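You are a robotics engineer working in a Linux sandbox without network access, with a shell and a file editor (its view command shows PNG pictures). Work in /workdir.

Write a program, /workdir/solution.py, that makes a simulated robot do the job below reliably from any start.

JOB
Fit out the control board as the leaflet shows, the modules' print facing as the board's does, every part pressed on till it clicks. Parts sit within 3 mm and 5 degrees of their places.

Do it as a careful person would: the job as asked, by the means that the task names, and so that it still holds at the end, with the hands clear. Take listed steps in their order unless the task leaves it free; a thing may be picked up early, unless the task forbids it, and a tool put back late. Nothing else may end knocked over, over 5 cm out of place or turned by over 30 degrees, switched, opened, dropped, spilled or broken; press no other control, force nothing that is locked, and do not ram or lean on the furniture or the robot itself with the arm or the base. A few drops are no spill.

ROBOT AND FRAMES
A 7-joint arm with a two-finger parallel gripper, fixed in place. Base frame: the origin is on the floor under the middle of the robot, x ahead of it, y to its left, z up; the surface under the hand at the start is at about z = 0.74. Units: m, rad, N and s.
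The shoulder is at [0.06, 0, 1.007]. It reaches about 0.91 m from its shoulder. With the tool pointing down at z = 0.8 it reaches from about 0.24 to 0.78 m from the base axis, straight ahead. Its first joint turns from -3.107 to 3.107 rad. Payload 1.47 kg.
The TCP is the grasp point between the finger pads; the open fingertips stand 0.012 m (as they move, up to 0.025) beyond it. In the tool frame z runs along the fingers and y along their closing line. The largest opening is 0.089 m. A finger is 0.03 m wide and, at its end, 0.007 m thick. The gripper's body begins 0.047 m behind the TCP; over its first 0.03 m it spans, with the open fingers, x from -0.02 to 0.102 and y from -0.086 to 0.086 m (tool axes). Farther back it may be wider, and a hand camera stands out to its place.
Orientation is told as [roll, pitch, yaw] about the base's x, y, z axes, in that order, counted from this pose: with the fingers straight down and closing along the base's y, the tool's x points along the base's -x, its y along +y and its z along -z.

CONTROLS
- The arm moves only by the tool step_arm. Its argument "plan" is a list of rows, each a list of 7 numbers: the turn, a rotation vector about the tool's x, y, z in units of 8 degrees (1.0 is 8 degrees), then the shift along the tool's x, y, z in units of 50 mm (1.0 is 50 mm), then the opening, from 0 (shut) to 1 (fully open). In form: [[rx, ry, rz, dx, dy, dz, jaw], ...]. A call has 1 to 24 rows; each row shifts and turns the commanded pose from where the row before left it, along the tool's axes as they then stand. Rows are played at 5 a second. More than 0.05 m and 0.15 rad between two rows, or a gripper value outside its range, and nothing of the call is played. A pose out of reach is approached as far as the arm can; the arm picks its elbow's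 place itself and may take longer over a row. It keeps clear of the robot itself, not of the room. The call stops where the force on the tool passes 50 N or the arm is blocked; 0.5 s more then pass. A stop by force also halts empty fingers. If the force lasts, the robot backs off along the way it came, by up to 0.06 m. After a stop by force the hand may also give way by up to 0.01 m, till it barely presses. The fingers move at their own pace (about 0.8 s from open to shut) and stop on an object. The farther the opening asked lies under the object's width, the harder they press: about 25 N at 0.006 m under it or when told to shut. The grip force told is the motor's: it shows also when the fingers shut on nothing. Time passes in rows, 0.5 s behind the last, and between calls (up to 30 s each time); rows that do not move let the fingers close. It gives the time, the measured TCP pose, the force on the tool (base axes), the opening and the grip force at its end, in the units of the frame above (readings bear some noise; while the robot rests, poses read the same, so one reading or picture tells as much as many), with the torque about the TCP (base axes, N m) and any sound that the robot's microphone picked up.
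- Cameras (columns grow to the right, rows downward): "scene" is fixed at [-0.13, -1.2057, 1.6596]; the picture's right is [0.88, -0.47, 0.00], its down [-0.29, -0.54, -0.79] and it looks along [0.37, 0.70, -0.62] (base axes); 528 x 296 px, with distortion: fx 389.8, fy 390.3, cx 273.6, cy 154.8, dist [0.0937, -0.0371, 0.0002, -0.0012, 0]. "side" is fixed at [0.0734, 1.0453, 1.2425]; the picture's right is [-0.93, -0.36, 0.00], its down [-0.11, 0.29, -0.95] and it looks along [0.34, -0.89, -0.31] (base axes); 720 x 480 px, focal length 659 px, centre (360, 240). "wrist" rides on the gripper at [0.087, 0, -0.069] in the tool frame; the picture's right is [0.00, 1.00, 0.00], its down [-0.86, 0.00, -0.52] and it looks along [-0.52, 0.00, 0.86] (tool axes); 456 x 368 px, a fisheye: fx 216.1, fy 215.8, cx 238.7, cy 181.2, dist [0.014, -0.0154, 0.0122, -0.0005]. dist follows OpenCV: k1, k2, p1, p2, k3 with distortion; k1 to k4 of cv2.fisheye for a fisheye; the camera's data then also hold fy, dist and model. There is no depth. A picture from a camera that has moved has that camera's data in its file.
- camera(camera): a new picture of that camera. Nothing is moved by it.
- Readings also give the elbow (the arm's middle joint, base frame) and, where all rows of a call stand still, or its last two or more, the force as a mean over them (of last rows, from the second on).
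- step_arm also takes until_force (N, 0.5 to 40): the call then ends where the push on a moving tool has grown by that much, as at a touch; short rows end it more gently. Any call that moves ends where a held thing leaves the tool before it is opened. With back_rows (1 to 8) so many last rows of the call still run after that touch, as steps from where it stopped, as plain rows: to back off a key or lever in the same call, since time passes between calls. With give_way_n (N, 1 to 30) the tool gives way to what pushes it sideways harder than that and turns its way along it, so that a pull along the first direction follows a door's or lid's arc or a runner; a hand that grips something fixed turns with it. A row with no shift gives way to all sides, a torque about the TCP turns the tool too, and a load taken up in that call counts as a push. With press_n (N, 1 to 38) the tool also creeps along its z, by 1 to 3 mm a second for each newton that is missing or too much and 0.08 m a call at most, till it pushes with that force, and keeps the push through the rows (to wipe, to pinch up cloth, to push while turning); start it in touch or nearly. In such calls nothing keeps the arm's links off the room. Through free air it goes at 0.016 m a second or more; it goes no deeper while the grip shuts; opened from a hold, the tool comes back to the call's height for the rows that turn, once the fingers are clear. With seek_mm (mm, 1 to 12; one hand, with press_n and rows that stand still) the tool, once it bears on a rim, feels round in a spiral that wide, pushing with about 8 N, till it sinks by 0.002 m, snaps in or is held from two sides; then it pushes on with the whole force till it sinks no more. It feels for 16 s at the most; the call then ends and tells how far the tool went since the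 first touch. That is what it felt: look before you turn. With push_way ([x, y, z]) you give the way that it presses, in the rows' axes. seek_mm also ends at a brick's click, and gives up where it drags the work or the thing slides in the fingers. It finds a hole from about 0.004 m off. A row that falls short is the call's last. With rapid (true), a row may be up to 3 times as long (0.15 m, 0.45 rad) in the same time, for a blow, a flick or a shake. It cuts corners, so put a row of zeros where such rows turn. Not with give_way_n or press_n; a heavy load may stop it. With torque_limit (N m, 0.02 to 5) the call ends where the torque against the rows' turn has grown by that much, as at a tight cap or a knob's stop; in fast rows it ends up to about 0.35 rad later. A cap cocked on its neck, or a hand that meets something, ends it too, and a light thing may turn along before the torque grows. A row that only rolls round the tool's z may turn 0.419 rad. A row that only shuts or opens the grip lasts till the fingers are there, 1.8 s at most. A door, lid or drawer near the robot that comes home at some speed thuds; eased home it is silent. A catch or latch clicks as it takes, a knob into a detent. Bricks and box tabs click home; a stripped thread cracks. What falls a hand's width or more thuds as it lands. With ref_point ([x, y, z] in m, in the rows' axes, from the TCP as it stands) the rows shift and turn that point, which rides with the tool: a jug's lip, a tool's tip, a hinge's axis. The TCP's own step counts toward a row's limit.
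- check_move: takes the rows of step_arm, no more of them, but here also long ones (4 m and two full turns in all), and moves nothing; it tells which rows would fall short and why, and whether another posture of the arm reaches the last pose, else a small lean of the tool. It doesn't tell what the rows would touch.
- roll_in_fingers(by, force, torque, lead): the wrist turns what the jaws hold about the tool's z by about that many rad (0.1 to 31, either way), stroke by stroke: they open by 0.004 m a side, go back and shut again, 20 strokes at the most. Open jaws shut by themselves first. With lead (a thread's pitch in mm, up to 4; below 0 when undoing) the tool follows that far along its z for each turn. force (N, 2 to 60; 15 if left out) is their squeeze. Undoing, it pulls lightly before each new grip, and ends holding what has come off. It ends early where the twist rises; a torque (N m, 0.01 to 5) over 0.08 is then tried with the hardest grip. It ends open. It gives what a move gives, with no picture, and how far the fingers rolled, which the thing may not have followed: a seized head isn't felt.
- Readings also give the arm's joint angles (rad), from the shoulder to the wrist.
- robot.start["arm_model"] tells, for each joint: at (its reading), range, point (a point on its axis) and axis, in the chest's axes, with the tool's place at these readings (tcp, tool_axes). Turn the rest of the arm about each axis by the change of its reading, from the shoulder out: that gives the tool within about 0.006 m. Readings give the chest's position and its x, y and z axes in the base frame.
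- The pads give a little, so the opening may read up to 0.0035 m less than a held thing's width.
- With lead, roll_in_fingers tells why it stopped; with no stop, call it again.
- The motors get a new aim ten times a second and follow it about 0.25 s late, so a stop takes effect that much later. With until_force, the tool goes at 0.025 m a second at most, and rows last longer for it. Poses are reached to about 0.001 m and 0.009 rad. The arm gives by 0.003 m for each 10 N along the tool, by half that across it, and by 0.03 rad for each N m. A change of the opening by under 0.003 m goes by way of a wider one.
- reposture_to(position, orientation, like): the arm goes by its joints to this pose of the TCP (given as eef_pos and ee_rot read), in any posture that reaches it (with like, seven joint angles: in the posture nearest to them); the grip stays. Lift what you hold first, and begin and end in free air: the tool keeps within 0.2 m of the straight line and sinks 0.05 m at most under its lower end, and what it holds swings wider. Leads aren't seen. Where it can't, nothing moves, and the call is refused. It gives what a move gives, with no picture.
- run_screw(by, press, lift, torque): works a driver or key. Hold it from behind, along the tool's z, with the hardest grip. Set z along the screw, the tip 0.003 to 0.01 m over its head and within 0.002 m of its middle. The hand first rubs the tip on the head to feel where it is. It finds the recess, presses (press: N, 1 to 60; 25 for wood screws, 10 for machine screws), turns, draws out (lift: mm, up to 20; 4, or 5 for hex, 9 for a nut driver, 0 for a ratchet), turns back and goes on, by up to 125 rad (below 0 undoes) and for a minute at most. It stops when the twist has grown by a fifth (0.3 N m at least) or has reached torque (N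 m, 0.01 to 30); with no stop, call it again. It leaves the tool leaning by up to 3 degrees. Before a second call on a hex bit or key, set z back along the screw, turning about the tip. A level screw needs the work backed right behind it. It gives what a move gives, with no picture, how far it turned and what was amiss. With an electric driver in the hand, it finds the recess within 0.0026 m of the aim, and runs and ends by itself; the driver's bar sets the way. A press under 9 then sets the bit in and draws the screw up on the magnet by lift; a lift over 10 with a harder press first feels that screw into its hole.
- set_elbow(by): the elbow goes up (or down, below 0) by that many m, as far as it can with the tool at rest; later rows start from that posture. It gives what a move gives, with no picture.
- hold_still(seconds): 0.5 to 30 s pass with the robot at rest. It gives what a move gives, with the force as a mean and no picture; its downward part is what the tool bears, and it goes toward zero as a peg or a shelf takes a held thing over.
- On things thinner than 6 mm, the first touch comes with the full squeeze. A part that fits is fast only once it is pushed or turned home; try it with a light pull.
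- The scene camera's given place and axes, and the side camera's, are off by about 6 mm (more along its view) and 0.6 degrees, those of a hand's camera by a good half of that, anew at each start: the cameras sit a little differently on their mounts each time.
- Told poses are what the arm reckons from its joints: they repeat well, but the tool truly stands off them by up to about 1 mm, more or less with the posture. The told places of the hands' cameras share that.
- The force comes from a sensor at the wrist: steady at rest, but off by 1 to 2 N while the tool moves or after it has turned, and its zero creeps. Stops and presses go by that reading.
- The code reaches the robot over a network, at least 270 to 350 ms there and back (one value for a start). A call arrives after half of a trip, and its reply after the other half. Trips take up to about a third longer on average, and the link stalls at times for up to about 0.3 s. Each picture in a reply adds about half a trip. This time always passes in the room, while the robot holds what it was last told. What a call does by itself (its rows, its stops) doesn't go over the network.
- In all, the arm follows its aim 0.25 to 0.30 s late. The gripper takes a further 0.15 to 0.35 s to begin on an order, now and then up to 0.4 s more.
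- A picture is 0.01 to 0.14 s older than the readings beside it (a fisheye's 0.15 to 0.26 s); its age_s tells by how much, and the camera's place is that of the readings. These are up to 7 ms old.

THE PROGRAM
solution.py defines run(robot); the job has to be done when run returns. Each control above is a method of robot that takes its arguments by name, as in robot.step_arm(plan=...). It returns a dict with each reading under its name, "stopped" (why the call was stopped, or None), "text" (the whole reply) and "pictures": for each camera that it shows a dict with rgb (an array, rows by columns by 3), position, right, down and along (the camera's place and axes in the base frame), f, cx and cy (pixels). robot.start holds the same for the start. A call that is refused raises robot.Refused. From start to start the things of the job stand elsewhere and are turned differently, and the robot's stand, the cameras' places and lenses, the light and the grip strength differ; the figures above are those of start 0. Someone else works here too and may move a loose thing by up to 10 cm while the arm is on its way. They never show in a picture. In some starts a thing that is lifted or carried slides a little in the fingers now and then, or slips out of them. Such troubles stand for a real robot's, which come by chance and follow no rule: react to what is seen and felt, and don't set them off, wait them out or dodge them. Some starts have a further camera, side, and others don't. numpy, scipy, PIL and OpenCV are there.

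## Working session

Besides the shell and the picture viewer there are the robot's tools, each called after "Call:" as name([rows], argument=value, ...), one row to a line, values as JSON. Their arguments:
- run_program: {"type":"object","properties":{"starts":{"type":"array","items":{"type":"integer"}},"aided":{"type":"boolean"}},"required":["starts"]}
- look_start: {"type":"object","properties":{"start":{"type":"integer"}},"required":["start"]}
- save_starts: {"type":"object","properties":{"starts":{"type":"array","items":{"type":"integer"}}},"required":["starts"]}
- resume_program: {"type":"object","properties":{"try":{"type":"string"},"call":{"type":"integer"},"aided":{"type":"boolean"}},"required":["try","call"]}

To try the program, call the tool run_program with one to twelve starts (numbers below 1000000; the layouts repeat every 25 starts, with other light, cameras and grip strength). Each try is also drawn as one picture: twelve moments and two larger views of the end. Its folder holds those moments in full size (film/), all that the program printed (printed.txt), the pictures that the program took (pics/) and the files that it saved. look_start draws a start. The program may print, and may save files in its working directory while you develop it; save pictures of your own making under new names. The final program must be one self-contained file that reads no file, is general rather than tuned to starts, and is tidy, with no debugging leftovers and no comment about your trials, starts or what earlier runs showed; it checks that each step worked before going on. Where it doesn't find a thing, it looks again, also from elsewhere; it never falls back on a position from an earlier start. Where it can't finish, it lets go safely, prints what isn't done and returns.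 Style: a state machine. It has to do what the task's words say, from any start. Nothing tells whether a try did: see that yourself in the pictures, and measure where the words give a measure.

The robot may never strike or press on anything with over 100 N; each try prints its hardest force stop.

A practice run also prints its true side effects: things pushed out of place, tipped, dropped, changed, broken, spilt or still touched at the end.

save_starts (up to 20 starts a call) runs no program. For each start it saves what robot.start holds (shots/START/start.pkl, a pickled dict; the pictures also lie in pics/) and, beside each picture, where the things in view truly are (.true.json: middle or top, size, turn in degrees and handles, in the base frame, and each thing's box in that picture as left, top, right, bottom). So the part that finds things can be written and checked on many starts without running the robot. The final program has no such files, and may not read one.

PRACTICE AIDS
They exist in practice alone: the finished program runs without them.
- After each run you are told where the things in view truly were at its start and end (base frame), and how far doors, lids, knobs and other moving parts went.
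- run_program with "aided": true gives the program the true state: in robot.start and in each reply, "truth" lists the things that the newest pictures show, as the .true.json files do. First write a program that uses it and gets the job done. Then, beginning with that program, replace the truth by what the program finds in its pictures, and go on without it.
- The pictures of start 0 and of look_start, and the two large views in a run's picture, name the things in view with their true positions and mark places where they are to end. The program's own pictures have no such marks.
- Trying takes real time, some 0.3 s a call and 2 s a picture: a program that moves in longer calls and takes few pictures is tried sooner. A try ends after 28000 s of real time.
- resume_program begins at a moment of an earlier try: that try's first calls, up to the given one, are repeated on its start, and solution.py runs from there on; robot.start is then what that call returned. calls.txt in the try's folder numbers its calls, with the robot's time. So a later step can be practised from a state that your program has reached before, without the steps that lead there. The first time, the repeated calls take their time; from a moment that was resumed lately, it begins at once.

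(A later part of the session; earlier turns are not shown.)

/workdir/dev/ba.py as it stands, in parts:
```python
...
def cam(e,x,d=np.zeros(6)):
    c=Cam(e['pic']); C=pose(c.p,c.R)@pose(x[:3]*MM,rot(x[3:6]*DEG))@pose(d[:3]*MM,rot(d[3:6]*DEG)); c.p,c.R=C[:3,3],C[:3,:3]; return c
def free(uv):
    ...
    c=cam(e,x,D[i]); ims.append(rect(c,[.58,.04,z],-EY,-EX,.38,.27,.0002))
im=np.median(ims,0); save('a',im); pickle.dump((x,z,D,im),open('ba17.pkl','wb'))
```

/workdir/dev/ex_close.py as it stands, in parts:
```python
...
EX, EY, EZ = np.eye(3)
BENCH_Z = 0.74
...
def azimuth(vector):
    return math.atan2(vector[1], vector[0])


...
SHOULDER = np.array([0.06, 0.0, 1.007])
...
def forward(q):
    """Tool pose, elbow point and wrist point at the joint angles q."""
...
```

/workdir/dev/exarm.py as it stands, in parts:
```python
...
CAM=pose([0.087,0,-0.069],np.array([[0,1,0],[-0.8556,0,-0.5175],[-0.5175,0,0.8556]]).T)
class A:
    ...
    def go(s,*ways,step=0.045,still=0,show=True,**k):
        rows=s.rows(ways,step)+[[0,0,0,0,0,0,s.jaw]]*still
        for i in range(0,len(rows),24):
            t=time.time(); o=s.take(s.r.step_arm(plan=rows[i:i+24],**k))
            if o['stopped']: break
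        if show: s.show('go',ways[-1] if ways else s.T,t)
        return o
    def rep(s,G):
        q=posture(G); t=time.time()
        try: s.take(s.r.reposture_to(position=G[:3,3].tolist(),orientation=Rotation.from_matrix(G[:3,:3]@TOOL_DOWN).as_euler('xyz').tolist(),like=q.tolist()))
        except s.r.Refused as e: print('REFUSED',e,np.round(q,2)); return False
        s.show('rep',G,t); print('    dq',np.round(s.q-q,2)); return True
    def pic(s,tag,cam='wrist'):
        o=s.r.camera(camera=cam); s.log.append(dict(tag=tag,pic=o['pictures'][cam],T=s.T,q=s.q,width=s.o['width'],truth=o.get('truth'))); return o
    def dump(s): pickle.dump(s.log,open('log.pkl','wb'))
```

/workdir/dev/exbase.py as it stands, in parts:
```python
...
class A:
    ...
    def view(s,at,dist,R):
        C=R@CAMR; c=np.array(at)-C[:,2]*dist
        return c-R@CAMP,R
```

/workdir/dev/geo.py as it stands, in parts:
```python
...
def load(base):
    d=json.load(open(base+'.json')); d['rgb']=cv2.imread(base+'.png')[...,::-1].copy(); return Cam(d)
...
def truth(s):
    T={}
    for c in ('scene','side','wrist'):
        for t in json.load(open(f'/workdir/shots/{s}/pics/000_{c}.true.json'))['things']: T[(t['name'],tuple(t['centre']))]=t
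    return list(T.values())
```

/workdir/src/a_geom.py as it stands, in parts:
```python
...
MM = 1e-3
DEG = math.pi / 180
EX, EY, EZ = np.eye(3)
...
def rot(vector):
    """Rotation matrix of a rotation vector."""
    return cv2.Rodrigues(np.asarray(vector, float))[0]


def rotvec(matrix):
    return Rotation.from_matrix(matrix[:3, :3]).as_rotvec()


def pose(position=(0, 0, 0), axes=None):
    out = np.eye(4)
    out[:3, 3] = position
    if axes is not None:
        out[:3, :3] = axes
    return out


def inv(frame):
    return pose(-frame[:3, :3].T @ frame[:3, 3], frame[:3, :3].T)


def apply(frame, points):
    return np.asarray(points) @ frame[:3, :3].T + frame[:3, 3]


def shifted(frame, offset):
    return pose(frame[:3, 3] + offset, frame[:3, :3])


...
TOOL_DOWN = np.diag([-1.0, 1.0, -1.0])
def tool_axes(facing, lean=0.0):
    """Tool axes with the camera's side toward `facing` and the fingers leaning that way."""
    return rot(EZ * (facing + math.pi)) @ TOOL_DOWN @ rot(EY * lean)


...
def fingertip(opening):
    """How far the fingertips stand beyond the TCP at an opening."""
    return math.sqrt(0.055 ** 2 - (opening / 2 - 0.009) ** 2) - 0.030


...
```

View /workdir/v/a.png

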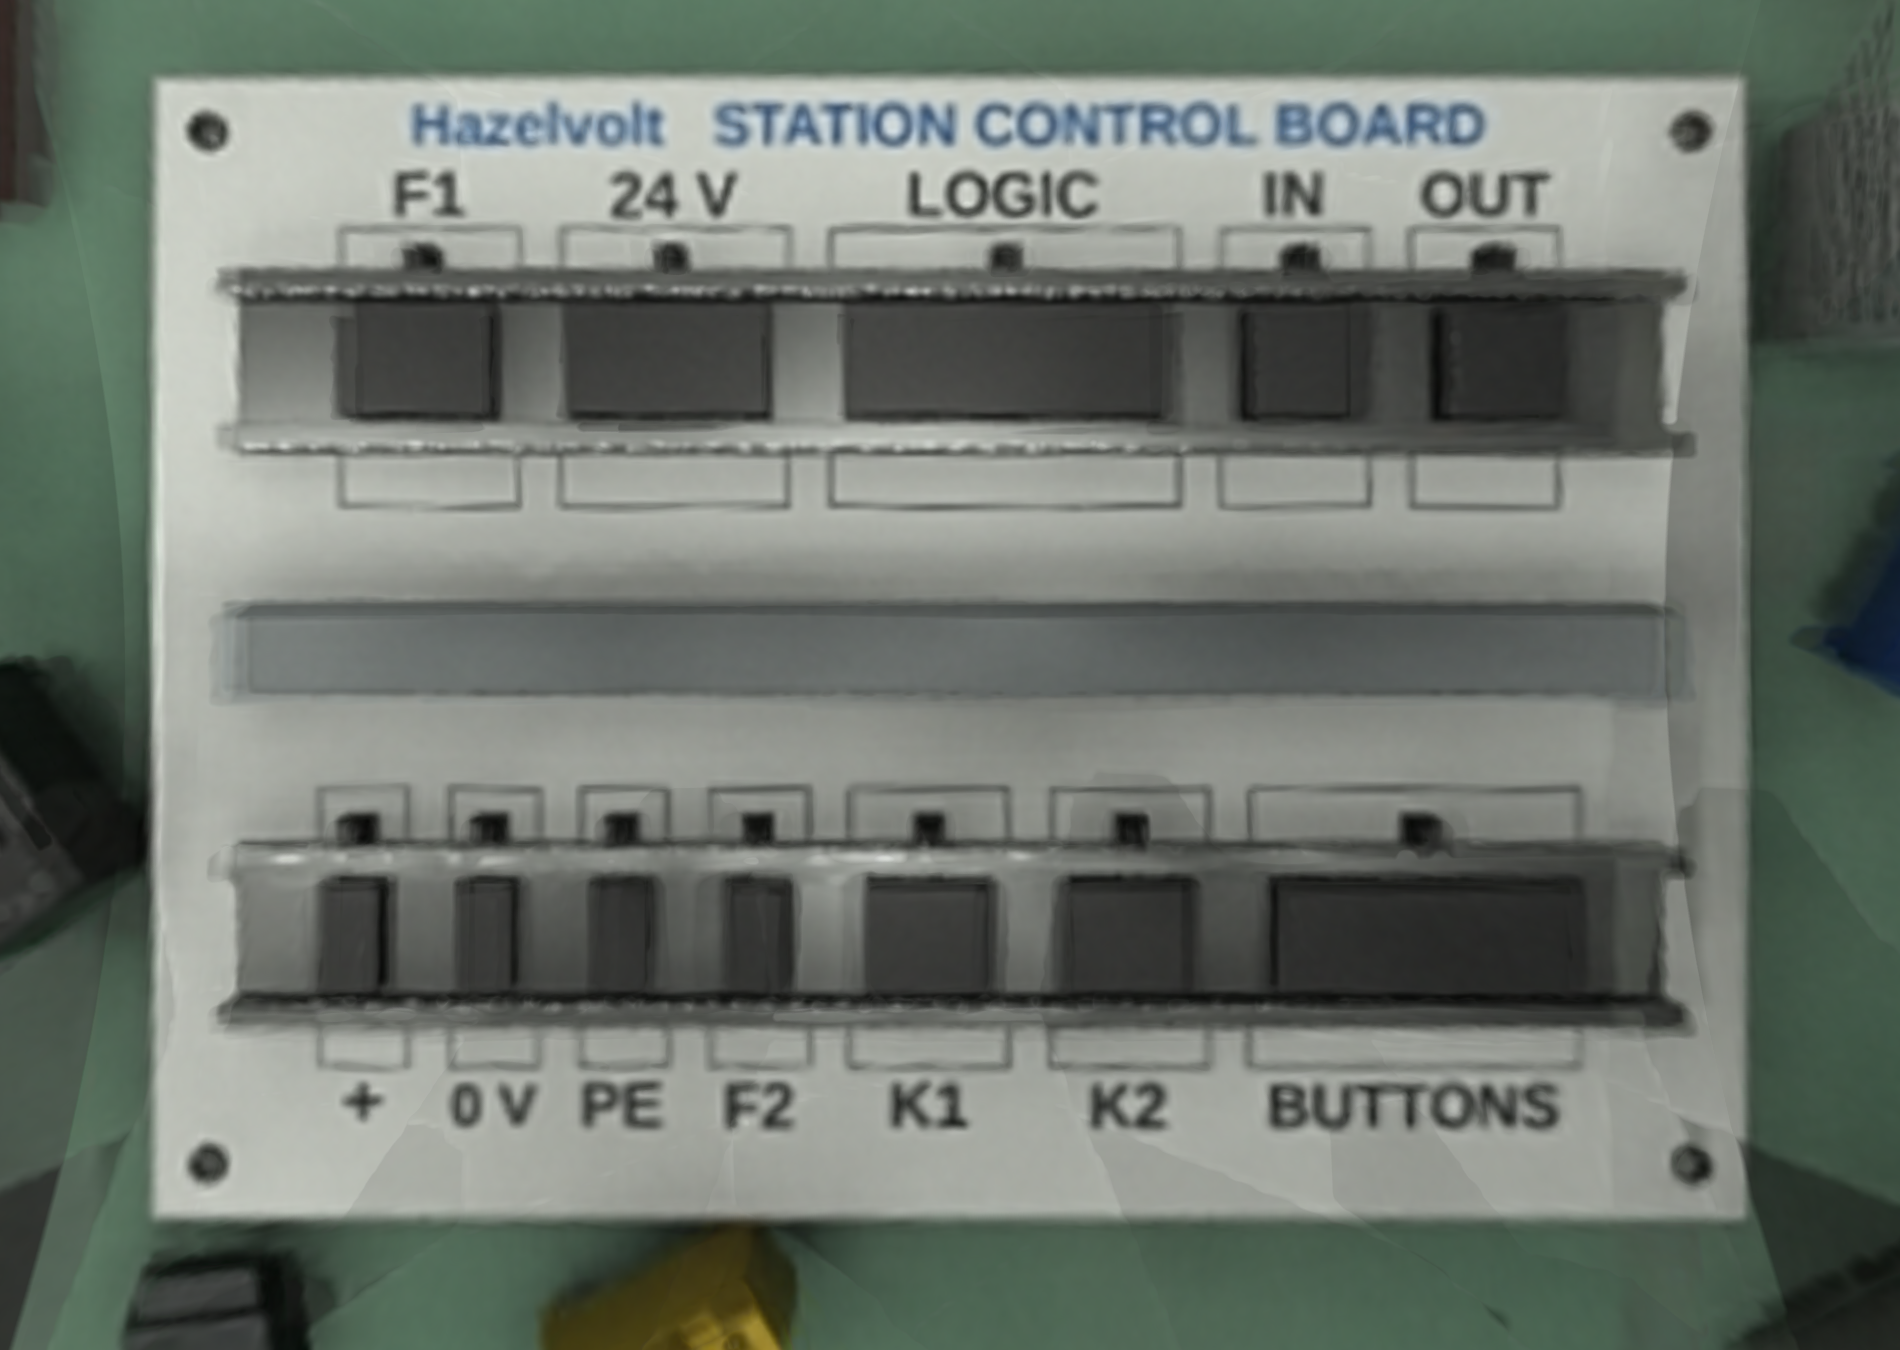

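```bash
cd /workdir; sed -i 's/^CAM=.*/CAM=pose([0.0871,0,-0.0685],rot(-EY*31.15*DEG)@rot(EZ*90*DEG))/' dev/exarm.py; cat >> dev/exarm.py <<'EOF'
    def fix(s,tag=''):
        p=s.pic(tag)['pictures']['wrist']; R=Rotation.from_matrix(np.array([p['right'],p['down'],p['along']]).T).as_matrix()
        T=pose(p['position'],R)@inv(CAM); print('   fix',tag,np.round(T[:3,3]*1000,1),'vs eef',np.round((T-s.T)[:3,3]*1000,1),np.round(rotvec(T[:3,:3]@TOOL_DOWN)/DEG,2)); s.T=T
    def grip(s,w,n=1):
        s.jaw=max(0,min(1,w/.0888)); return s.go(still=n)
EOF
cat src/a_geom.py dev/exarm.py > solution.py; cat >> solution.py <<'EOF'
def run(robot):
    np.set_printoptions(suppress=True,linewidth=200)
    a=A(robot)
    B=pose([.4504,-.1501,.7513],rot(-EZ*90*DEG))
    def tr(n):
        print('   TRUTH',[ (t['name'],t['centre'],t['yaw'],t['tilt'],t['foot_top_z']) for t in a.log[-1]['truth'] if t['name']==n and np.linalg.norm(np.array(t['centre'])-a.T[:3,3])<.09])
    try:
        G=pose([.334,.081,.748+fingertip(.05)],tool_axes(109*DEG))
        a.rep(shifted(G,EZ*.11)); a.fix(); a.go(still=1); a.fix(); a.go(still=1); a.fix()
        a.jaw=.066/.0888; a.go(G); a.fix('open')
        a.grip(0); print(a.o['text']); a.fix('shut'); tr('terminal block')
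        a.go(shifted(G,EZ*.11)); a.fix('lifted'); tr('terminal block')
        h=G[2,3]-.74
        def at(dx,dy,dz,f): return pose(apply(B,[-.117+dx*MM,-.056+dy*MM,.003+h+dz*MM]),tool_axes(f*DEG))
        for f,offs in ((90,[(0,0)]),(-90,[(0,3.5),(3,0),(0,2),(2,0),(0,1),(1,0),(0,0)])):
            a.rep(at(0,0,60,f)); a.go(at(0,0,10,f)); a.fix('hover'); tr('terminal block')
            for dx,dy in offs:
                print('PROBE',f,dx,dy)
                a.go(at(dx,dy,8,f),show=False); a.fix()
                a.go(at(dx,dy,-3,f),step=.001,until_force=5); a.fix('touch'); print('   dz',np.round((inv(B)@a.T)[:3,3]*1000-[-117,-56,3+h*1000],1)); tr('terminal block')
                if dx or dy or f==90: a.go(at(dx,dy,8,f))
            if f==90: a.go(at(0,0,60,f))
        for n in (10,15,20,25,30):
            a.go(still=5,press_n=n); print(a.o['text']); a.fix('press'); tr('terminal block')
            if 'click' in a.o['text']: break
        a.go(shifted(a.T,EZ*.012),step=.001,until_force=8); a.fix('pull'); tr('terminal block')
        a.grip(.066); a.go(shifted(a.T,EZ*.06)); a.fix('end'); tr('terminal block')
    finally: a.dump()
EOF
```

```text
(no output)
```

Call:
run_program(starts=[17], aided=true)

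```text
start 17: the program ran to its end; ended at 81 s after 73 calls; force stops 0; side effects: none; picture: runs/006_start17/film.png
truly, at the start (base frame, m): circuit breaker middle [0.423, 0.2, 0.775], turned -174.0 degrees; power supply middle [0.532, -0.345, 0.776], turned -3.0 degrees; logic controller middle [0.296, -0.355, 0.771], turned -65.0 degrees; input module middle [0.525, -0.515, 0.769], turned 167.0 degrees; output module middle [0.62, -0.353, 0.769], turned 157.0 degrees; terminal block middle [0.334, 0.081, 0.762], turned 109.0 degrees; terminal block middle [0.464, -0.35, 0.762], turned 61.0 degrees; terminal block middle [0.314, -0.094, 0.762], turned -150.0 degrees; fuse base middle [0.717, 0.194, 0.756], turned 158.0 degrees; relay base middle [0.418, 0.039, 0.754], turned 126.0 degrees; relay base middle [0.484, 0.264, 0.754], turned 99.0 degrees; button board middle [0.434, -0.523, 0.76], turned -158.0 degrees; terminal plug middle [0.668, 0.13, 0.752], turned -126.0 degrees; terminal plug middle [0.469, 0.134, 0.752], turned 106.0 degrees; memory module middle [0.31, 0.176, 0.755], turned -153.0 degrees; relay middle [0.488, 0.084, 0.76], turned 103.0 degrees
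truly, at the end (base frame, m): circuit breaker middle [0.423, 0.2, 0.775], turned -174.0 degrees; power supply middle [0.532, -0.345, 0.776], turned -3.0 degrees; logic controller middle [0.296, -0.355, 0.771], turned -65.0 degrees; input module middle [0.525, -0.515, 0.769], turned 167.0 degrees; output module middle [0.62, -0.353, 0.769], turned 157.0 degrees; terminal block middle [0.394, -0.034, 0.776], turned -89.0 degrees; terminal block middle [0.464, -0.35, 0.762], turned 61.0 degrees; terminal block middle [0.314, -0.094, 0.762], turned -150.0 degrees; fuse base middle [0.717, 0.194, 0.756], turned 158.0 degrees; relay base middle [0.418, 0.039, 0.754], turned 126.0 degrees; relay base middle [0.484, 0.264, 0.754], turned 99.0 degrees; button board middle [0.434, -0.523, 0.76], turned -158.0 degrees; terminal plug middle [0.668, 0.13, 0.752], turned -126.0 degrees; terminal plug middle [0.469, 0.134, 0.752], turned 106.0 degrees; memory module middle [0.31, 0.176, 0.755], turned -153.0 degrees; relay middle [0.488, 0.084, 0.76], turned 103.0 degrees
.3022]
joints allow a turn about the tool's z of: [1.571, -4.538]
chest position: [-0.0005, 0.0001, 1.007]
chest axes: [[1.0, 0.0, 0.0006], [0.0, 1.0, -0.0001], [-0.0006, 0.0001, 1.0]]
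   fix press [394.9 -32.8 784.2] vs eef [ 0.7  0.8 -0.8] [ 0.02  0.38 90.2 ]
   TRUTH [('terminal block', [0.394, -0.033, 0.776], -89.0, 0, [0.754, 0.797])]
go [ 0.3943 -0.0337  0.7829] err [0. 0. 0.] [0. 0. 0.] F [-15.6, 4.6, 27.5] w 0.05 None 2.47 75.2 [-0.12 -0.04  0.02  2.72 -0.01  0.47  1.48] {'mean force': [-15.87, 4.42, 27.88], "joints allow a turn about the tool's z of": [1.571, -4.538]}
clock: 75.2
eef_pos: [0.3943, -0.0337, 0.7829]
ee_rot: [0.005, 0.005, 1.573]
force: [-15.6, 4.6, 27.5]
mean force: [-15.87, 4.42, 27.88]
wrist_torque: [0.06, 0.34, 0.07]
width: 0.05
grasp_force: 27.6
joint angles: [-0.12, -0.044, 0.021, 2.723, -0.009, 0.466, 1.478]
elbow: [0.1001, -0.004, 1.3021]
joints allow a turn about the tool's z of: [1.571, -4.538]
chest position: [-0.0005, 0.0001, 1.007]
chest axes: [[1.0, 0.0, 0.0007], [0.0, 1.0, -0.0001], [-0.0007, 0.0001, 1.0]]
   fix press [394.8 -33.1 782.5] vs eef [ 0.5  0.6 -0.4] [-0.04  0.48 90.14]
   TRUTH [('terminal block', [0.394, -0.033, 0.776], -89.0, 0, [0.754, 0.797])]
go [ 0.3948 -0.0331  0.7945] err [ -0.5  -0.6 -11.5] [-0.2 -0.2 -0. ] F [-2.8, 1.4, 1.4] w 0.05 stopped in row 2: the force on the tool changed by as much as was asked; the commanded pose now lies on the row's line, as far along as the tool got 1.97 77.0 [-0.12 -0.04  0.02  2.72 -0.01  0.47  1.48] {"joints allow a turn about the tool's z of": [1.571, -4.538], 'stopped in row 2': "the force on the tool changed by as much as was asked; the commanded pose now lies on the row's line, as far along as the tool got"}
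   fix pull [394.7 -33.4 782.6] vs eef [ 0.4  0.3 -0.4] [ 0.08  0.55 90.25]
   TRUTH [('terminal block', [0.394, -0.033, 0.776], -89.0, 0, [0.754, 0.798])]
go [ 0.3965 -0.0357  0.783 ] err [0. 0. 0.] [0. 0. 0.] F [-0.2, 0.0, -0.2] w 0.066 None 1.88 79.2 [-0.12 -0.04  0.02  2.73 -0.    0.45  1.47] {'mean force': [-1.65, 0.85, 0.97], "joints allow a turn about the tool's z of": [1.571, -4.538]}
go [ 0.3965 -0.0357  0.843 ] err [-0.4  0.7  0.5] [ 0.2 -0.1  0.1] F [0.2, -0.3, 0.1] w 0.066 None 0.96 80.4 [-0.12 -0.24  0.02  2.69  0.    0.68  1.47] {"joints allow a turn about the tool's z of": [1.745, -5.236]}
   fix end [396.7 -34.4 842.9] vs eef [ 0.6  0.6 -0.6] [-0.46 -0.11 89.75]
   TRUTH [('terminal block', [0.394, -0.034, 0.776], -89.0, 0, [0.754, 0.798])]
```

```bash
cd /workdir; sed 's/{"joints allow[^]]*\]/{/' runs/006_start17/printed.txt | grep -v "^chest\|^elbow\|^joint\|^ee_rot\|^eef_pos\|^clock" | cut -c1-330
```

```text
rep [0.334  0.081  0.8806] err [-0.1  0.2 -0.4] [0.1 0.1 0.1] F [-0.1, -0.4, -0.2] w 0.0888 None 2.33 2.1 [ 0.3  -0.53 -0.02  2.79 -0.01  0.88 -1.61] {}
    dq [ 0.01  0.   -0.02 -0.   -0.01 -0.    0.01]
   fix  [334.9  80.6 880.2] vs eef [ 1.  -0.6 -0. ] [  0.03   0.01 -70.99]
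go [0.3342 0.0807 0.8805] err [0. 0. 0.] [0. 0. 0.] F [0.1, -0.6, 0.0] w 0.0888 None 0.99 3.6 [ 0.3  -0.53 -0.02  2.79 -0.01  0.88 -1.61] {'mean force': [0.2, -0.69, 0.07], "joints allow a turn about the tool's z of": [5.236, -2.269]}
   fix  [334.9  80.7 880.3] vs eef [ 0.7  0.  -0.2] [  0.04  -0.01 -70.95]
go [0.3342 0.0807 0.8805] err [0. 0. 0.] [0. 0. 0.] F [0.3, -0.6, 0.0] w 0.0888 None 0.98 5.2 [ 0.3  -0.53 -0.02  2.79 -0.01  0.88 -1.61] {'mean force': [0.16, -0.58, 0.04], "joints allow a turn about the tool's z of": [5.236, -2.269]}
   fix  [334.9  80.7 880.3] vs eef [ 0.7  0.  -0.2] [  0.04  -0.01 -70.95]
go [0.334  0.081  0.7706] err [-1.2 -0.2  0.1] [ 0.2  0.1 -0. ] F [-0.1, -0.5, -0.1] w 0.066 None 1.62 7.2 [ 0.31 -0.16 -0.03  2.9  -0.01  0.4  -1.61] {}
   fix open [333.3  80.6 770.6] vs eef [ 0.5 -0.2 -0.1] [ -0.03   0.04 -70.96]
go [0.3325 0.0805 0.7711] err [0. 0. 0.] [0. 0. 0.] F [-0.2, -0.5, -0.1] w 0.05 None 2.48 9.7 [ 0.31 -0.16 -0.03  2.91 -0.01  0.39 -1.61] {'mean force': [0.04, -0.36, 0.09], "joints allow a turn about the tool's z of": [5.236, -1.571]}
force: [-0.2, -0.5, -0.1]
mean force: [0.04, -0.36, 0.09]
wrist_torque: [0.06, -0.01, -0.01]
width: 0.05
grasp_force: 27.8
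   fix shut [333.4  80.5 770.8] vs eef [ 0.9  0.  -0.3] [  0.13  -0.05 -71.01]
   TRUTH [('terminal block', [0.333, 0.081, 0.762], 109.0, 0, [0.74, 0.784])]
go [0.334  0.081  0.8806] err [-0.2  0.9 -0.4] [0.4 0.  0.1] F [0.4, 0.0, -1.0] w 0.05 None 2.41 11.8 [ 0.31 -0.52 -0.02  2.79 -0.02  0.88 -1.6 ] {}
   fix lifted [334.4  81.6 880.8] vs eef [ 0.6 -0.3  0.6] [ -0.36   0.09 -71.09]
   TRUTH [('terminal block', [0.333, 0.082, 0.871], 109.0, 1, [0.849, 0.893])]
rep [ 0.3944 -0.0331  0.8449] err [-0.4 -0.4  0.1] [-0.2  0.1  0.2] F [-0.2, -0.2, -0.4] w 0.05 None 2.04 13.9 [-0.08 -0.25 -0.03  2.69 -0.    0.7  -1.66] {}
    dq [ 0.02 -0.   -0.03  0.   -0.   -0.    0.  ]
go [ 0.3944 -0.0331  0.7949] err [-0.1  0.6 -0.4] [0.4 0.  0.1] F [-0.1, 0.2, -0.8] w 0.05 None 1.65 15.3 [-0.07 -0.09 -0.03  2.72 -0.    0.52 -1.66] {}
   fix hover [394.7 -32.7 794.4] vs eef [ 0.4 -0.2 -0.1] [ -0.26   0.19 -90.06]
   TRUTH [('terminal block', [0.394, -0.032, 0.785], 90.0, 1, [0.763, 0.807])]
PROBE 90 0 0
   fix  [394.8 -33.  793. ] vs eef [ 0.5 -0.2 -1. ] [ -0.26  -0.32 -89.54]
go [ 0.3944 -0.0331  0.7819] err [-0.6 -0.3  9.2] [-0.2  0.1 -0.1] F [-0.5, 0.1, 0.3] w 0.05 stopped in row 6: the force on the tool changed by as much as was asked; the commanded pose now lies on the row's line, as far along as the tool got 3.22 19.4 [-0.07 -0.08 -0.03  2.73 -0.    0.49 -1.67] {, 'stopped in row 6': "the force 
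   fix touch [394.6 -33.4 790.7] vs eef [ 0.8 -0.  -0.4] [  0.16  -0.16 -89.88]
   dz [0.3 0.2 5.8]
   TRUTH [('terminal block', [0.394, -0.033, 0.782], 90.0, 0, [0.76, 0.803])]
go [ 0.3944 -0.0331  0.7929] err [-0.6 -0.2  1.2] [-0.2  0.1  0. ] F [0.1, 0.0, -0.1] w 0.05 None 1.32 21.1 [-0.07 -0.09 -0.03  2.73 -0.    0.5  -1.67] {}
go [ 0.3944 -0.0331  0.8449] err [ 0.4  0.6 -0.4] [ 0.2 -0.1  0. ] F [-0.5, 0.0, -0.2] w 0.05 None 1.47 22.3 [-0.07 -0.24 -0.03  2.68 -0.01  0.7  -1.66] {}
rep [ 0.3944 -0.0331  0.8449] err [ 0.2  0.1 -0.3] [-0.1 -0.2 -0.2] F [-0.2, -0.1, -0.4] w 0.05 None 6.23 26.9 [-0.11 -0.24  0.01  2.68  0.01  0.7   1.46] {}
    dq [-0.01  0.    0.01 -0.    0.01  0.   -0.01]
go [ 0.3944 -0.0331  0.7949] err [-0.8 -0.4  0.4] [ 0.   0.1 -0. ] F [-0.1, 0.1, -0.3] w 0.05 None 1.57 28.1 [-0.12 -0.09  0.02  2.73  0.    0.51  1.47] {}
   fix hover [394.  -32.6 794.9] vs eef [ 0.4  0.9 -0.4] [-0.2   0.11 90.05]
   TRUTH [('terminal block', [0.394, -0.034, 0.786], -90.0, 0, [0.764, 0.808])]
PROBE -90 0 3.5
   fix  [398.9 -33.  792.8] vs eef [ 1.   0.7 -0.4] [-0.21  0.07 90.04]
go [ 0.3979 -0.0331  0.7819] err [ 0.4 -0.8  8.8] [ 0.   0.1 -0. ] F [0.4, 0.1, 0.0] w 0.05 stopped in row 7: the force on the tool changed by as much as was asked; the commanded pose now lies on the row's line, as far along as the tool got 2.71 32.6 [-0.12 -0.06  0.02  2.71 -0.    0.49  1.48] {, 'stopped in row 7': "the force o
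   fix touch [398.7 -32.9 790.2] vs eef [ 0.4  1.  -0.5] [-0.2   0.12 90.03]
   dz [-0.2  4.3  5.3]
   TRUTH [('terminal block', [0.398, -0.034, 0.781], -90.0, 0, [0.759, 0.803])]
go [ 0.3979 -0.0331  0.7929] err [-1.3 -1.3  0.2] [-0.1 -0.6 -0. ] F [0.4, -0.2, -0.7] w 0.05 None 1.4 34.2 [-0.12 -0.08  0.01  2.71  0.02  0.5   1.45] {}
PROBE -90 3 0
   fix  [395.7 -34.9 792.7] vs eef [ 0.7  0.7 -0.5] [-0.2   0.08 89.52]
go [ 0.3944 -0.0361  0.7819] err [ 0.3 -0.2  8.7] [ 0.   0.1 -0. ] F [0.1, 0.0, 0.1] w 0.05 stopped in row 5: the force on the tool changed by as much as was asked; the commanded pose now lies on the row's line, as far along as the tool got 2.26 37.6 [-0.12 -0.07  0.01  2.72 -0.    0.49  1.46] {, 'stopped in row 5': "the force o
   fix touch [395.1 -35.7 789.9] vs eef [ 0.4  0.6 -0.7] [-0.16  0.15 90.06]
   dz [2.6 0.7 5. ]
   TRUTH [('terminal block', [0.395, -0.037, 0.781], -90.0, 0, [0.759, 0.803])]
go [ 0.3944 -0.0361  0.7929] err [-0.6  0.4  0.5] [ 0.   0.1 -0. ] F [0.1, -0.5, -0.2] w 0.05 None 1.16 39.2 [-0.12 -0.09  0.02  2.73 -0.    0.5   1.47] {}
PROBE -90 0 2
   fix  [397.1 -33.3 793. ] vs eef [ 0.5  0.5 -0.5] [-0.17  0.15 90.05]
go [ 0.3964 -0.0331  0.7819] err [-2.5 -0.6  6.9] [-0.2 -0.3 -0. ] F [-3.0, -0.2, 1.8] w 0.05 stopped in row 7: the force on the tool changed by as much as was asked; the commanded pose now lies on the row's line, as far along as the tool got 2.66 42.9 [-0.12 -0.07  0.02  2.72  0.01  0.49  1.46] {, 'stopped in row 7': "the force
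   fix touch [394.7 -33.  788.4] vs eef [ 0.8  0.7 -0.4] [ 0.34 -0.06 90.03]
   dz [-0.1  0.3  3.5]
   TRUTH [('terminal block', [0.394, -0.034, 0.779], -89.0, 0, [0.757, 0.801])]
go [ 0.3964 -0.0331  0.7929] err [-2.3 -0.5 -4. ] [-0.5 -0.1 -0. ] F [-3.4, 0.5, -5.9] w 0.05 None 1.54 44.6 [-0.12 -0.06  0.02  2.72  0.    0.5   1.47] {}
PROBE -90 2 0
   fix  [398.7 -34.6 796.6] vs eef [ 0.3  0.8 -0.6] [-0.66 -0.31 89.57]
go [ 0.3944 -0.0351  0.7819] err [1.3 0.  8.6] [ 0.5  0.1 -0.1] F [-0.4, 0.1, -0.1] w 0.05 stopped in row 10: the force on the tool changed by as much as was asked; the commanded pose now lies on the row's line, as far along as the tool got 3.18 49.0 [-0.12 -0.08  0.02  2.73  0.    0.48  1.47] {, 'stopped in row 10': "the force 
   fix touch [396.1 -34.3 790.2] vs eef [ 0.4  0.8 -0.3] [-0.58 -0.25 90.06]
   dz [1.2 1.7 5.3]
   TRUTH [('terminal block', [0.396, -0.035, 0.781], -89.0, 1, [0.759, 0.803])]
go [ 0.3944 -0.0351  0.7929] err [-0.5 -1.3  0.5] [-0.1 -0.3 -0. ] F [0.2, 0.3, -0.3] w 0.05 None 1.46 50.6 [-0.12 -0.08  0.01  2.72  0.01  0.5   1.45] {}
PROBE -90 0 1
   fix  [396.1 -32.6 793.1] vs eef [ 0.3  0.6 -0.2] [-0.07  0.13 90.17]
go [ 0.3954 -0.0331  0.7819] err [-1.3 -0.3 10.1] [-0.2  0.  -0.1] F [-3.0, -0.9, 2.6] w 0.05 stopped in row 4: the force on the tool changed by as much as was asked; the commanded pose now lies on the row's line, as far along as the tool got 2.14 53.8 [-0.12 -0.08  0.02  2.72  0.    0.5   1.47] {, 'stopped in row 4': "the force
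   fix touch [394.7 -32.7 791.5] vs eef [ 0.6  0.7 -0.5] [ 0.08  0.28 90.1 ]
   dz [-0.4  0.3  6.6]
   TRUTH [('terminal block', [0.394, -0.033, 0.783], -89.0, 0, [0.761, 0.805])]
go [ 0.3954 -0.0331  0.7929] err [-1.1 -0.3 -0.7] [-0.5  0.  -0.2] F [-3.3, 0.4, 0.7] w 0.05 None 1.96 55.4 [-0.12 -0.08  0.02  2.72  0.    0.51  1.47] {}
PROBE -90 1 0
   fix  [394.6 -32.8 792.7] vs eef [ 0.4  0.6 -0.2] [ 0.16 -0.25 89.75]
go [ 0.3944 -0.0341  0.7819] err [-0.4  0.7 10.3] [ 0.3 -0.1  0.2] F [-3.2, 1.4, 0.7] w 0.05 stopped in row 4: the force on the tool changed by as much as was asked; the commanded pose now lies on the row's line, as far along as the tool got 2.5 58.6 [-0.12 -0.08  0.02  2.73  0.01  0.49  1.47] {, 'stopped in row 4': "the force o
   fix touch [394.4 -32.6 791.9] vs eef [ 0.4  0.8 -0.3] [-0.16 -0.25 89.86]
   dz [-0.5  0.   7. ]
   TRUTH [('terminal block', [0.394, -0.033, 0.783], -90.0, 0, [0.761, 0.805])]
go [ 0.3944 -0.0341  0.7929] err [-0.2  0.4 -0. ] [ 0.1 -0.3 -0.1] F [-3.1, 5.7, -0.9] w 0.05 None 1.31 60.2 [-0.12 -0.08  0.02  2.73  0.01  0.5   1.46] {}
PROBE -90 0 0
   fix  [395.3 -32.7 793.1] vs eef [ 0.3  0.5 -0.3] [-0.02  0.34 89.85]
go [ 0.3944 -0.0331  0.7819] err [-0.3 -0.2 10.6] [-0.2  0.3 -0.1] F [-4.2, 2.3, 1.8] w 0.05 stopped in row 4: the force on the tool changed by as much as was asked; the commanded pose now lies on the row's line, as far along as the tool got 1.82 63.3 [-0.12 -0.08  0.02  2.72 -0.01  0.5   1.48] {, 'stopped in row 4': "the force 
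   fix touch [394.8 -32.6 792.2] vs eef [ 0.7  0.7 -0.3] [-0.11  0.4  90.12]
   dz [-0.5  0.4  7.3]
   TRUTH [('terminal block', [0.394, -0.033, 0.783], -89.0, 0, [0.761, 0.805])]
go [ 0.3945 -0.0334  0.7904] err [0. 0. 0.] [0. 0. 0.] F [-8.4, 4.0, 9.7] w 0.05 None 1.9 65.8 [-0.12 -0.07  0.02  2.72 -0.    0.5   1.47] {'mean force': [-7.85, 3.89, 8.27], "joints allow a turn about the tool's z of": [1.571, -4.538]}
force: [-8.4, 4.0, 9.7]
mean force: [-7.85, 3.89, 8.27]
wrist_torque: [0.13, 0.17, 0.1]
width: 0.05
grasp_force: 28.2
   fix press [394.9 -32.7 789.8] vs eef [ 0.4  0.7 -0.6] [ 0.04  0.43 90.23]
   TRUTH [('terminal block', [0.394, -0.033, 0.781], -89.0, 0, [0.759, 0.803])]
go [ 0.3941 -0.0335  0.7854] err [0. 0. 0.] [0. 0. 0.] F [-8.7, 3.9, 10.1] w 0.05 None 2.2 68.1 [-0.12 -0.05  0.02  2.72 -0.01  0.48  1.48] {'mean force': [-8.9, 4.03, 10.62], "joints allow a turn about the tool's z of": [1.571, -4.538], 'heard': 'snap'}
force: [-8.7, 3.9, 10.1]
mean force: [-8.9, 4.03, 10.62]
wrist_torque: [0.13, 0.13, 0.09]
width: 0.05
grasp_force: 27.8
heard: snap
   fix press [394.8 -32.7 784.9] vs eef [ 0.7  0.8 -0.5] [-0.03  0.4  90.23]
   TRUTH [('terminal block', [0.394, -0.033, 0.776], -89.0, 0, [0.754, 0.798])]
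go [ 0.3941 -0.0335  0.7849] err [0. 0. 0.] [0. 0. 0.] F [-12.8, 4.4, 19.4] w 0.05 None 3.36 70.5 [-0.12 -0.05  0.02  2.73 -0.    0.47  1.47] {'mean force': [-12.66, 4.39, 18.85], "joints allow a turn about the tool's z of": [1.571, -4.538]}
force: [-12.8, 4.4, 19.4]
mean force: [-12.66, 4.39, 18.85]
wrist_torque: [0.12, 0.23, 0.09]
width: 0.05
grasp_force: 27.4
   fix press [394.6 -32.9 784.6] vs eef [ 0.5  0.6 -0.3] [-0.12  0.29 90.25]
   TRUTH [('terminal block', [0.394, -0.033, 0.776], -89.0, 0, [0.754, 0.797])]
go [ 0.3942 -0.0336  0.785 ] err [0. 0. 0.] [0. 0. 0.] F [-14.6, 4.6, 24.2] w 0.05 None 2.62 72.9 [-0.12 -0.05  0.02  2.72 -0.    0.47  1.47] {'mean force': [-14.4, 4.37, 24.04], "joints allow a turn about the tool's z of": [1.571, -4.538]}
force: [-14.6, 4.6, 24.2]
mean force: [-14.4, 4.37, 24.04]
wrist_torque: [0.14, 0.23, 0.06]
width: 0.05
grasp_force: 27.7
   fix press [394.9 -32.8 784.2] vs eef [ 0.7  0.8 -0.8] [ 0.02  0.38 90.2 ]
   TRUTH [('terminal block', [0.394, -0.033, 0.776], -89.0, 0, [0.754, 0.797])]
go [ 0.3943 -0.0337  0.7829] err [0. 0. 0.] [0. 0. 0.] F [-15.6, 4.6, 27.5] w 0.05 None 2.47 75.2 [-0.12 -0.04  0.02  2.72 -0.01  0.47  1.48] {'mean force': [-15.87, 4.42, 27.88], "joints allow a turn about the tool's z of": [1.571, -4.538]}
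force: [-15.6, 4.6, 27.5]
mean force: [-15.87, 4.42, 27.88]
wrist_torque: [0.06, 0.34, 0.07]
width: 0.05
grasp_force: 27.6
   fix press [394.8 -33.1 782.5] vs eef [ 0.5  0.6 -0.4] [-0.04  0.48 90.14]
   TRUTH [('terminal block', [0.394, -0.033, 0.776], -89.0, 0, [0.754, 0.797])]
go [ 0.3948 -0.0331  0.7945] err [ -0.5  -0.6 -11.5] [-0.2 -0.2 -0. ] F [-2.8, 1.4, 1.4] w 0.05 stopped in row 2: the force on the tool changed by as much as was asked; the commanded pose now lies on the row's line, as far along as the tool got 1.97 77.0 [-0.12 -0.04  0.02  2.72 -0.01  0.47  1.48] {, 'stopped in row 2': "the for
   fix pull [394.7 -33.4 782.6] vs eef [ 0.4  0.3 -0.4] [ 0.08  0.55 90.25]
   TRUTH [('terminal block', [0.394, -0.033, 0.776], -89.0, 0, [0.754, 0.798])]
go [ 0.3965 -0.0357  0.783 ] err [0. 0. 0.] [0. 0. 0.] F [-0.2, 0.0, -0.2] w 0.066 None 1.88 79.2 [-0.12 -0.04  0.02  2.73 -0.    0.45  1.47] {'mean force': [-1.65, 0.85, 0.97], "joints allow a turn about the tool's z of": [1.571, -4.538]}
go [ 0.3965 -0.0357  0.843 ] err [-0.4  0.7  0.5] [ 0.2 -0.1  0.1] F [0.2, -0.3, 0.1] w 0.066 None 0.96 80.4 [-0.12 -0.24  0.02  2.69  0.    0.68  1.47] {}
   fix end [396.7 -34.4 842.9] vs eef [ 0.6  0.6 -0.6] [-0.46 -0.11 89.75]
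   TRUTH [('terminal block', [0.394, -0.034, 0.776], -89.0, 0, [0.754, 0.798])]
```

```bash
cd /workdir; sed 's/C=pose(c.p,c.R)@/C=e["T"]@pose([0.0871,0,-0.0685],rot(-EY*31.15*DEG)@rot(EZ*90*DEG))@/; s/ba17.pkl/junk.pkl/' dev/ba.py > dev/ba2.py; (cd dev; python3 ba2.py | tail -14)
cat > src/b_view.py <<'EOF'


# --------------------------------------------------------------------------- pictures

CAMERA_MOUNT = pose([0.0871, 0.0, -0.0685], rot(-EY * 31.15 * DEG) @ rot(EZ * 90 * DEG))
CORNERS = np.array(list(itertools.product((-1, 1), repeat=3)), float)


class View:
    """One picture with its camera."""

    def __init__(self, picture, correction=np.eye(4)):
        axes = np.array([picture["right"], picture["down"], picture["along"]], float).T
        self.told = pose(picture["position"], Rotation.from_matrix(axes).as_matrix())
        self.frame = self.told @ correction
        self.focal = np.array([picture["f"], picture.get("fy", picture["f"])])
        self.centre = np.array([picture["cx"], picture["cy"]])
        self.dist = [float(k) for k in picture.get("dist", np.zeros(5))]
        self.fisheye = picture.get("model") == "fisheye"
        self.rgb = np.asarray(picture["rgb"], np.float32)

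    @property
    def eye(self):
        return self.frame[:3, 3]

    @property
    def tool(self):
        return self.told @ inv(CAMERA_MOUNT)

    def project(self, points):
        local = (np.asarray(points) - self.eye) @ self.frame[:3, :3]
        k = self.dist
        side = np.maximum(np.hypot(local[..., 0], local[..., 1]), 1e-9)
        if self.fisheye:
            angle = np.minimum(np.arctan2(side, local[..., 2]), 1.6)
            s = angle * angle
            radius = angle * (1 + s * (k[0] + s * (k[1] + s * (k[2] + s * k[3]))))
        else:
            slope = np.minimum(side / np.maximum(local[..., 2], 1e-9), 1.5)
            s = slope * slope
            radius = slope * (1 + s * (k[0] + s * (k[1] + s * k[4])))
        return local[..., :2] * (radius / side)[..., None] * self.focal + self.centre


def sample(image, pixels, outside=0.0, smooth=cv2.INTER_LINEAR):
    """Values of an image at an array of pixel positions."""
    flat = np.asarray(pixels, np.float32).reshape(-1, 2)
    padded = np.zeros((len(flat) // 256 + 1, 256, 2), np.float32)
    padded.reshape(-1, 2)[:len(flat)] = flat
    out = cv2.remap(image, padded, None, smooth, borderMode=cv2.BORDER_CONSTANT, borderValue=(outside,) * 4)
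    return out.reshape((-1,) + image.shape[2:])[:len(flat)].reshape(np.shape(pixels)[:-1] + image.shape[2:])


def lattice(xs, ys, z=0.0):
    """Points on a level grid, indexed by x and y."""
    return np.stack(np.broadcast_arrays(np.asarray(xs)[:, None], np.asarray(ys)[None], z), -1)


def sight_board(view, cell=0.005):
    """Rough pose of the board in one picture, and how well it matches (1 at best)."""
    xs, ys = np.arange(-0.3, 1.1, cell), np.arange(-1.0, 1.0, cell)
    plan = sample(view.rgb[..., 0], view.project(lattice(xs, ys, BENCH_Z + 0.014)))
    plan = np.log(plan + 30)
    span = np.arange(-40, 41) * cell
    best = (0.0, None)
    for yaw in np.arange(-90, 90, 3) * DEG:
        x, y, _ = np.abs(lattice(span, span) @ rot(EZ * yaw)).transpose(2, 0, 1)
        pattern = ((x < 0.16) & (y < 0.115)) - 1.3 * ((x < 0.143) & (np.abs(y - 0.056) < 0.0175))
        match = cv2.matchTemplate(plan, pattern.astype(np.float32), cv2.TM_CCOEFF_NORMED)
        i, j = np.unravel_index(match.argmax(), match.shape)
        if match[i, j] > best[0]:
            best = (float(match[i, j]), pose([xs[i + 40], ys[j + 40], BENCH_Z], rot(EZ * yaw)))
    match, board = best
    if board is not None and board[:3, 1] @ (board[:3, 3] - SHOULDER) < 0:
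        board = board @ pose(axes=rot(EZ * math.pi))
    return match, board
EOF
cat > dev/t3.py <<'EOF'
for f in ('a_geom','b_view'): exec(open(f'/workdir/src/{f}.py').read())
from geo import truth,pickle
np.set_printoptions(suppress=True,precision=3,linewidth=160)
P=[]
for s in range(25):
    d=pickle.load(open(f'/workdir/shots/{s}/start.pkl','rb'))
    R=[sight_board(View(p)) for p in d['pictures'].values()]
    print(s,*[(round(m,2),b[:2,3].round(3).tolist(),round(azimuth(b[:3,0])/DEG)) for m,b in R])
    b=max(R,key=lambda r:r[0])[1]
    P+=[apply(inv(b),t['centre']) for t in truth(s)]
P=np.array(P); print(P.min(0),P.max(0))
EOF
cd dev; python3 t3.py
```

```text
127 [-1.47  1.12 -0.1  -0.45  0.03 -0.33] 753.1475118241302 0.036529994924258076 [0.23 0.37 0.8  0.05 0.06 0.1  0.84]
128 [-1.46  1.1  -0.06 -0.45  0.02 -0.33] 753.1226720070796 0.037720268408649005 [0.23 0.37 0.81 0.05 0.06 0.1  0.84]
[[ 0.07 -0.07  0.05  0.01  0.01 -0.02]
 [ 0.1  -0.12  0.1   0.01  0.   -0.01]
 [-0.01  0.08  0.24 -0.02  0.    0.03]
 [ 0.07  0.15 -0.18 -0.02  0.   -0.02]
 [ 0.12 -0.07 -0.07  0.04 -0.   -0.01]
 [ 0.24  0.05 -0.14 -0.    0.04  0.03]
 [-0.05 -0.07 -0.08 -0.02 -0.02 -0.02]
 [-0.09 -0.17  0.08  0.01 -0.01  0.03]
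 [-0.12  0.    0.13 -0.01  0.03 -0.  ]
 [-0.2   0.25 -0.19 -0.03 -0.02 -0.05]
 [-0.05 -0.06  0.28  0.01  0.    0.03]
 [-0.06  0.06 -0.17  0.   -0.04  0.01]]
0 (0.75, [0.435, -0.26], -90) (0.8, [0.45, -0.25], -90) (0.7, [0.445, -0.23], -90)
1 (0.71, [0.545, 0.175], -45) (0.69, [0.53, 0.18], -45) (0.65, [0.535, 0.165], -45)
2 (0.75, [0.525, 0.185], -45) (0.44, [0.45, 0.1], -45) (0.66, [0.53, 0.18], -45)
3 (0.76, [0.455, -0.185], -90) (0.53, [0.45, -0.195], -90) (0.41, [0.015, -0.02], 84)
4 (0.74, [0.52, 0.255], -45) (0.68, [0.53, 0.25], -45) (0.48, [0.535, 0.24], -45)
5 (0.72, [0.425, -0.3], -90) (0.66, [0.45, -0.3], -90) (0.43, [0.48, -0.29], -90)
6 (0.73, [0.535, 0.255], -45) (0.74, [0.54, 0.245], -45) (0.63, [0.53, 0.225], -45)
7 (0.72, [0.455, 0.265], -45) (0.65, [0.455, 0.24], -45) (0.62, [0.46, 0.255], -45)
8 (0.75, [0.5, 0.28], -45) (0.58, [0.49, 0.285], -45) (0.55, [0.48, 0.295], -45)
9 (0.77, [0.475, -0.015], -90) (0.77, [0.5, -0.005], -90) (0.79, [0.5, 0.015], -90)
10 (0.7, [0.515, 0.125], -90) (0.65, [0.5, 0.095], -90) (0.56, [0.5, 0.12], -90)
11 (0.73, [0.53, 0.24], -45) (0.71, [0.53, 0.25], -45) (0.59, [0.53, 0.255], -45)
12 (0.76, [0.51, -0.015], -90) (0.69, [0.495, 0.005], -90) (0.68, [0.5, -0.015], -90)
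13 (0.64, [0.56, 0.145], -45) (0.67, [0.565, 0.14], -45) (0.53, [0.565, 0.145], -45)
14 (0.72, [0.545, 0.255], -45) (0.51, [0.53, 0.24], -45) (0.67, [0.535, 0.255], -45)
15 (0.69, [0.505, -0.115], -90) (0.71, [0.5, -0.105], -90) (0.65, [0.515, -0.105], -90)
16 (0.79, [0.47, 0.125], -90) (0.75, [0.445, 0.145], -90) (0.64, [0.455, 0.16], -90)
17 (0.76, [0.445, -0.15], -90) (0.76, [0.445, -0.145], -90) (0.66, [0.45, -0.14], -90)
18 (0.73, [0.54, 0.225], -45) (0.64, [0.53, 0.25], -45) (0.56, [0.57, 0.255], -45)
19 (0.72, [0.605, 0.175], -45) (0.4, [0.89, 0.365], 6) (0.55, [0.615, 0.175], -45)
20 (0.77, [0.49, 0.28], -45) (0.7, [0.495, 0.285], -45) (0.69, [0.495, 0.285], -45)
21 (0.76, [0.45, 0.04], -90) (0.8, [0.455, 0.05], -90) (0.59, [0.465, 0.065], -93)
22 (0.68, [0.5, 0.21], -45) (0.52, [0.485, 0.22], -45) (0.55, [0.495, 0.225], -45)
23 (0.8, [0.455, -0.3], -90) (0.73, [0.45, -0.295], -90) (0.5, [0.44, -0.305], -90)
24 (0.78, [0.445, 0.035], -90) (0.44, [0.335, 0.01], -90) (0.68, [0.445, 0.03], -90)
[-0.574 -0.202  0.005] [0.507 0.322 0.036]
```

```bash
cd /workdir/dev; cat > t2.py <<'EOF'
for f in ('a_geom','b_view'): exec(open(f'/workdir/src/{f}.py').read())
import pickle
np.set_printoptions(suppress=True,precision=2,linewidth=160)
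L=pickle.load(open('../runs/005_start17/log.pkl','rb'))
for e in L[:36]:
    v=View(e['pic']); print(e['T'][:3,3],(v.tool-e['T'])[:3,3]*1000,rotvec(v.tool@inv(e['T']))/DEG,(v.tool-forward(e['q'])[0])[:3,3]*1000)
EOF
python3 t2.py
```

```text
[ 0.45 -0.08  0.87] [-0.05  0.67 -0.49] [-0.09  0.    0.02] [-0.01  0.87 -0.34]
[ 0.45 -0.2   0.87] [-0.27  0.36 -0.37] [-0.12 -0.03  0.03] [0.03 0.46 0.51]
[ 0.45 -0.08  0.87] [ 0.21 -0.6  -0.82] [-0.06  0.01 -0.02] [ 0.57  0.   -0.28]
[ 0.45 -0.2   0.87] [ 0.73 -0.7  -0.34] [-0.15 -0.03  0.05] [ 1.34 -1.23  0.21]
[ 0.45 -0.08  0.87] [ 0.4   0.8  -0.49] [-0.02 -0.08  0.07] [0.73 1.08 0.09]
[ 0.45 -0.2   0.87] [ 0.26  0.99 -0.29] [-0.01  0.02  0.  ] [ 0.03  1.17 -0.79]
[ 0.4  -0.08  0.79] [ 0.49  0.39 -0.26] [-0.09  0.01  0.03] [ 0.54 -0.09  0.01]
[ 0.5 -0.2  0.8] [ 0.7   0.02 -0.6 ] [-0.07 -0.02 -0.01] [-0.07 -0.02 -1.08]
[ 0.4  -0.08  0.8 ] [ 0.26  0.93 -0.49] [-0.06 -0.02  0.03] [-0.1   0.08 -0.29]
[ 0.5  -0.2   0.79] [0.65 0.73 0.01] [-0.06 -0.13  0.03] [ 0.66  0.49 -0.18]
[ 0.4  -0.08  0.8 ] [ 0.06  0.48 -0.67] [-0.07 -0.04  0.1 ] [ 0.08  0.02 -0.14]
[ 0.5  -0.2   0.79] [ 0.29  0.37 -0.59] [-0.03 -0.11 -0.  ] [ 0.45  0.35 -0.63]
[0.43 0.2  0.81] [ 0.56  0.25 -0.06] [-0.07 -0.07  0.06] [0.45 0.38 0.15]
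[0.42 0.2  0.85] [ 0.38 -0.34  0.32] [-0.13 -0.06 -0.01] [ 0.19 -0.17  0.54]
[0.42 0.2  0.85] [1.4  0.39 0.18] [-0.02 -0.08  0.03] [1.38 0.98 0.34]
[0.42 0.2  0.85] [ 1.23  1.19 -0.76] [-0.05 -0.02  0.03] [ 0.97  1.6  -0.6 ]
[0.41 0.28 0.82] [ 0.75  0.93 -0.4 ] [ 0.02 -0.01  0.02] [-0.05  0.44 -0.86]
[ 0.52 -0.34  0.83] [ 0.36  0.23 -0.18] [-0.13 -0.06  0.08] [ 0.25  0.25 -0.41]
[ 0.53 -0.35  0.85] [ 0.29  1.1  -0.12] [-0.09 -0.01  0.06] [1.25 1.32 0.78]
[ 0.54 -0.35  0.85] [0.28 0.41 0.06] [-0.08 -0.05  0.02] [0.38 0.68 0.36]
[ 0.53 -0.34  0.83] [ 0.23  0.23 -0.35] [-0.14  0.01  0.01] [ 0.18  0.36 -0.72]
[ 0.45 -0.34  0.83] [-0.07  0.28 -0.45] [-0.07 -0.05  0.05] [0.06 0.02 0.21]
[ 0.29 -0.35  0.85] [ 0.61  0.04 -0.59] [-0.14 -0.07  0.01] [ 0.55 -0.21 -0.05]
[ 0.29 -0.36  0.85] [ 1.09  0.55 -0.27] [-0.03 -0.09  0.06] [ 1.3   1.17 -0.84]
[ 0.3  -0.36  0.84] [0.24 0.31 0.04] [-0.1  -0.06 -0.02] [0.57 0.33 0.44]
[ 0.3  -0.35  0.85] [-0.04  0.65 -0.55] [-0.03  0.04  0.08] [-0.6   0.54 -0.6 ]
[ 0.26 -0.28  0.82] [ 0.36  0.75 -0.38] [-0.1  -0.01 -0.53] [0.84 0.45 0.23]
[ 0.54 -0.52  0.81] [ 0.4   0.83 -0.54] [-0.06  0.07 -0.  ] [ 0.8   1.71 -0.71]
[ 0.52 -0.53  0.81] [ 0.62  0.45 -0.2 ] [-0.08 -0.02  0.02] [ 0.29  0.45 -0.02]
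[ 0.54 -0.44  0.81] [0.55 0.56 0.17] [-0.11 -0.07  0.04] [ 1.2   1.61 -0.59]
[ 0.64 -0.36  0.84] [ 0.41  0.6  -0.39] [-0.1   0.02  0.02] [ 0.21  1.01 -0.06]
[ 0.63 -0.34  0.83] [ 0.03 -0.06 -0.38] [-0.07  0.01  0.04] [ 0.   -0.23  0.27]
[ 0.6  -0.35  0.81] [ 0.19  0.33 -0.63] [-0.08  0.03  0.09] [ 0.    0.81 -1.02]
[ 0.62 -0.36  0.84] [ 1.01  0.88 -0.26] [-0.   -0.03  0.01] [ 0.89  0.84 -0.04]
[ 0.65 -0.28  0.81] [ 0.72  0.88 -0.75] [-0.04  0.03 -0.04] [1.2  0.4  0.25]
[0.34 0.07 0.8 ] [ 0.31  0.41 -0.23] [-0.04 -0.05  0.07] [0.84 0.38 0.35]
```

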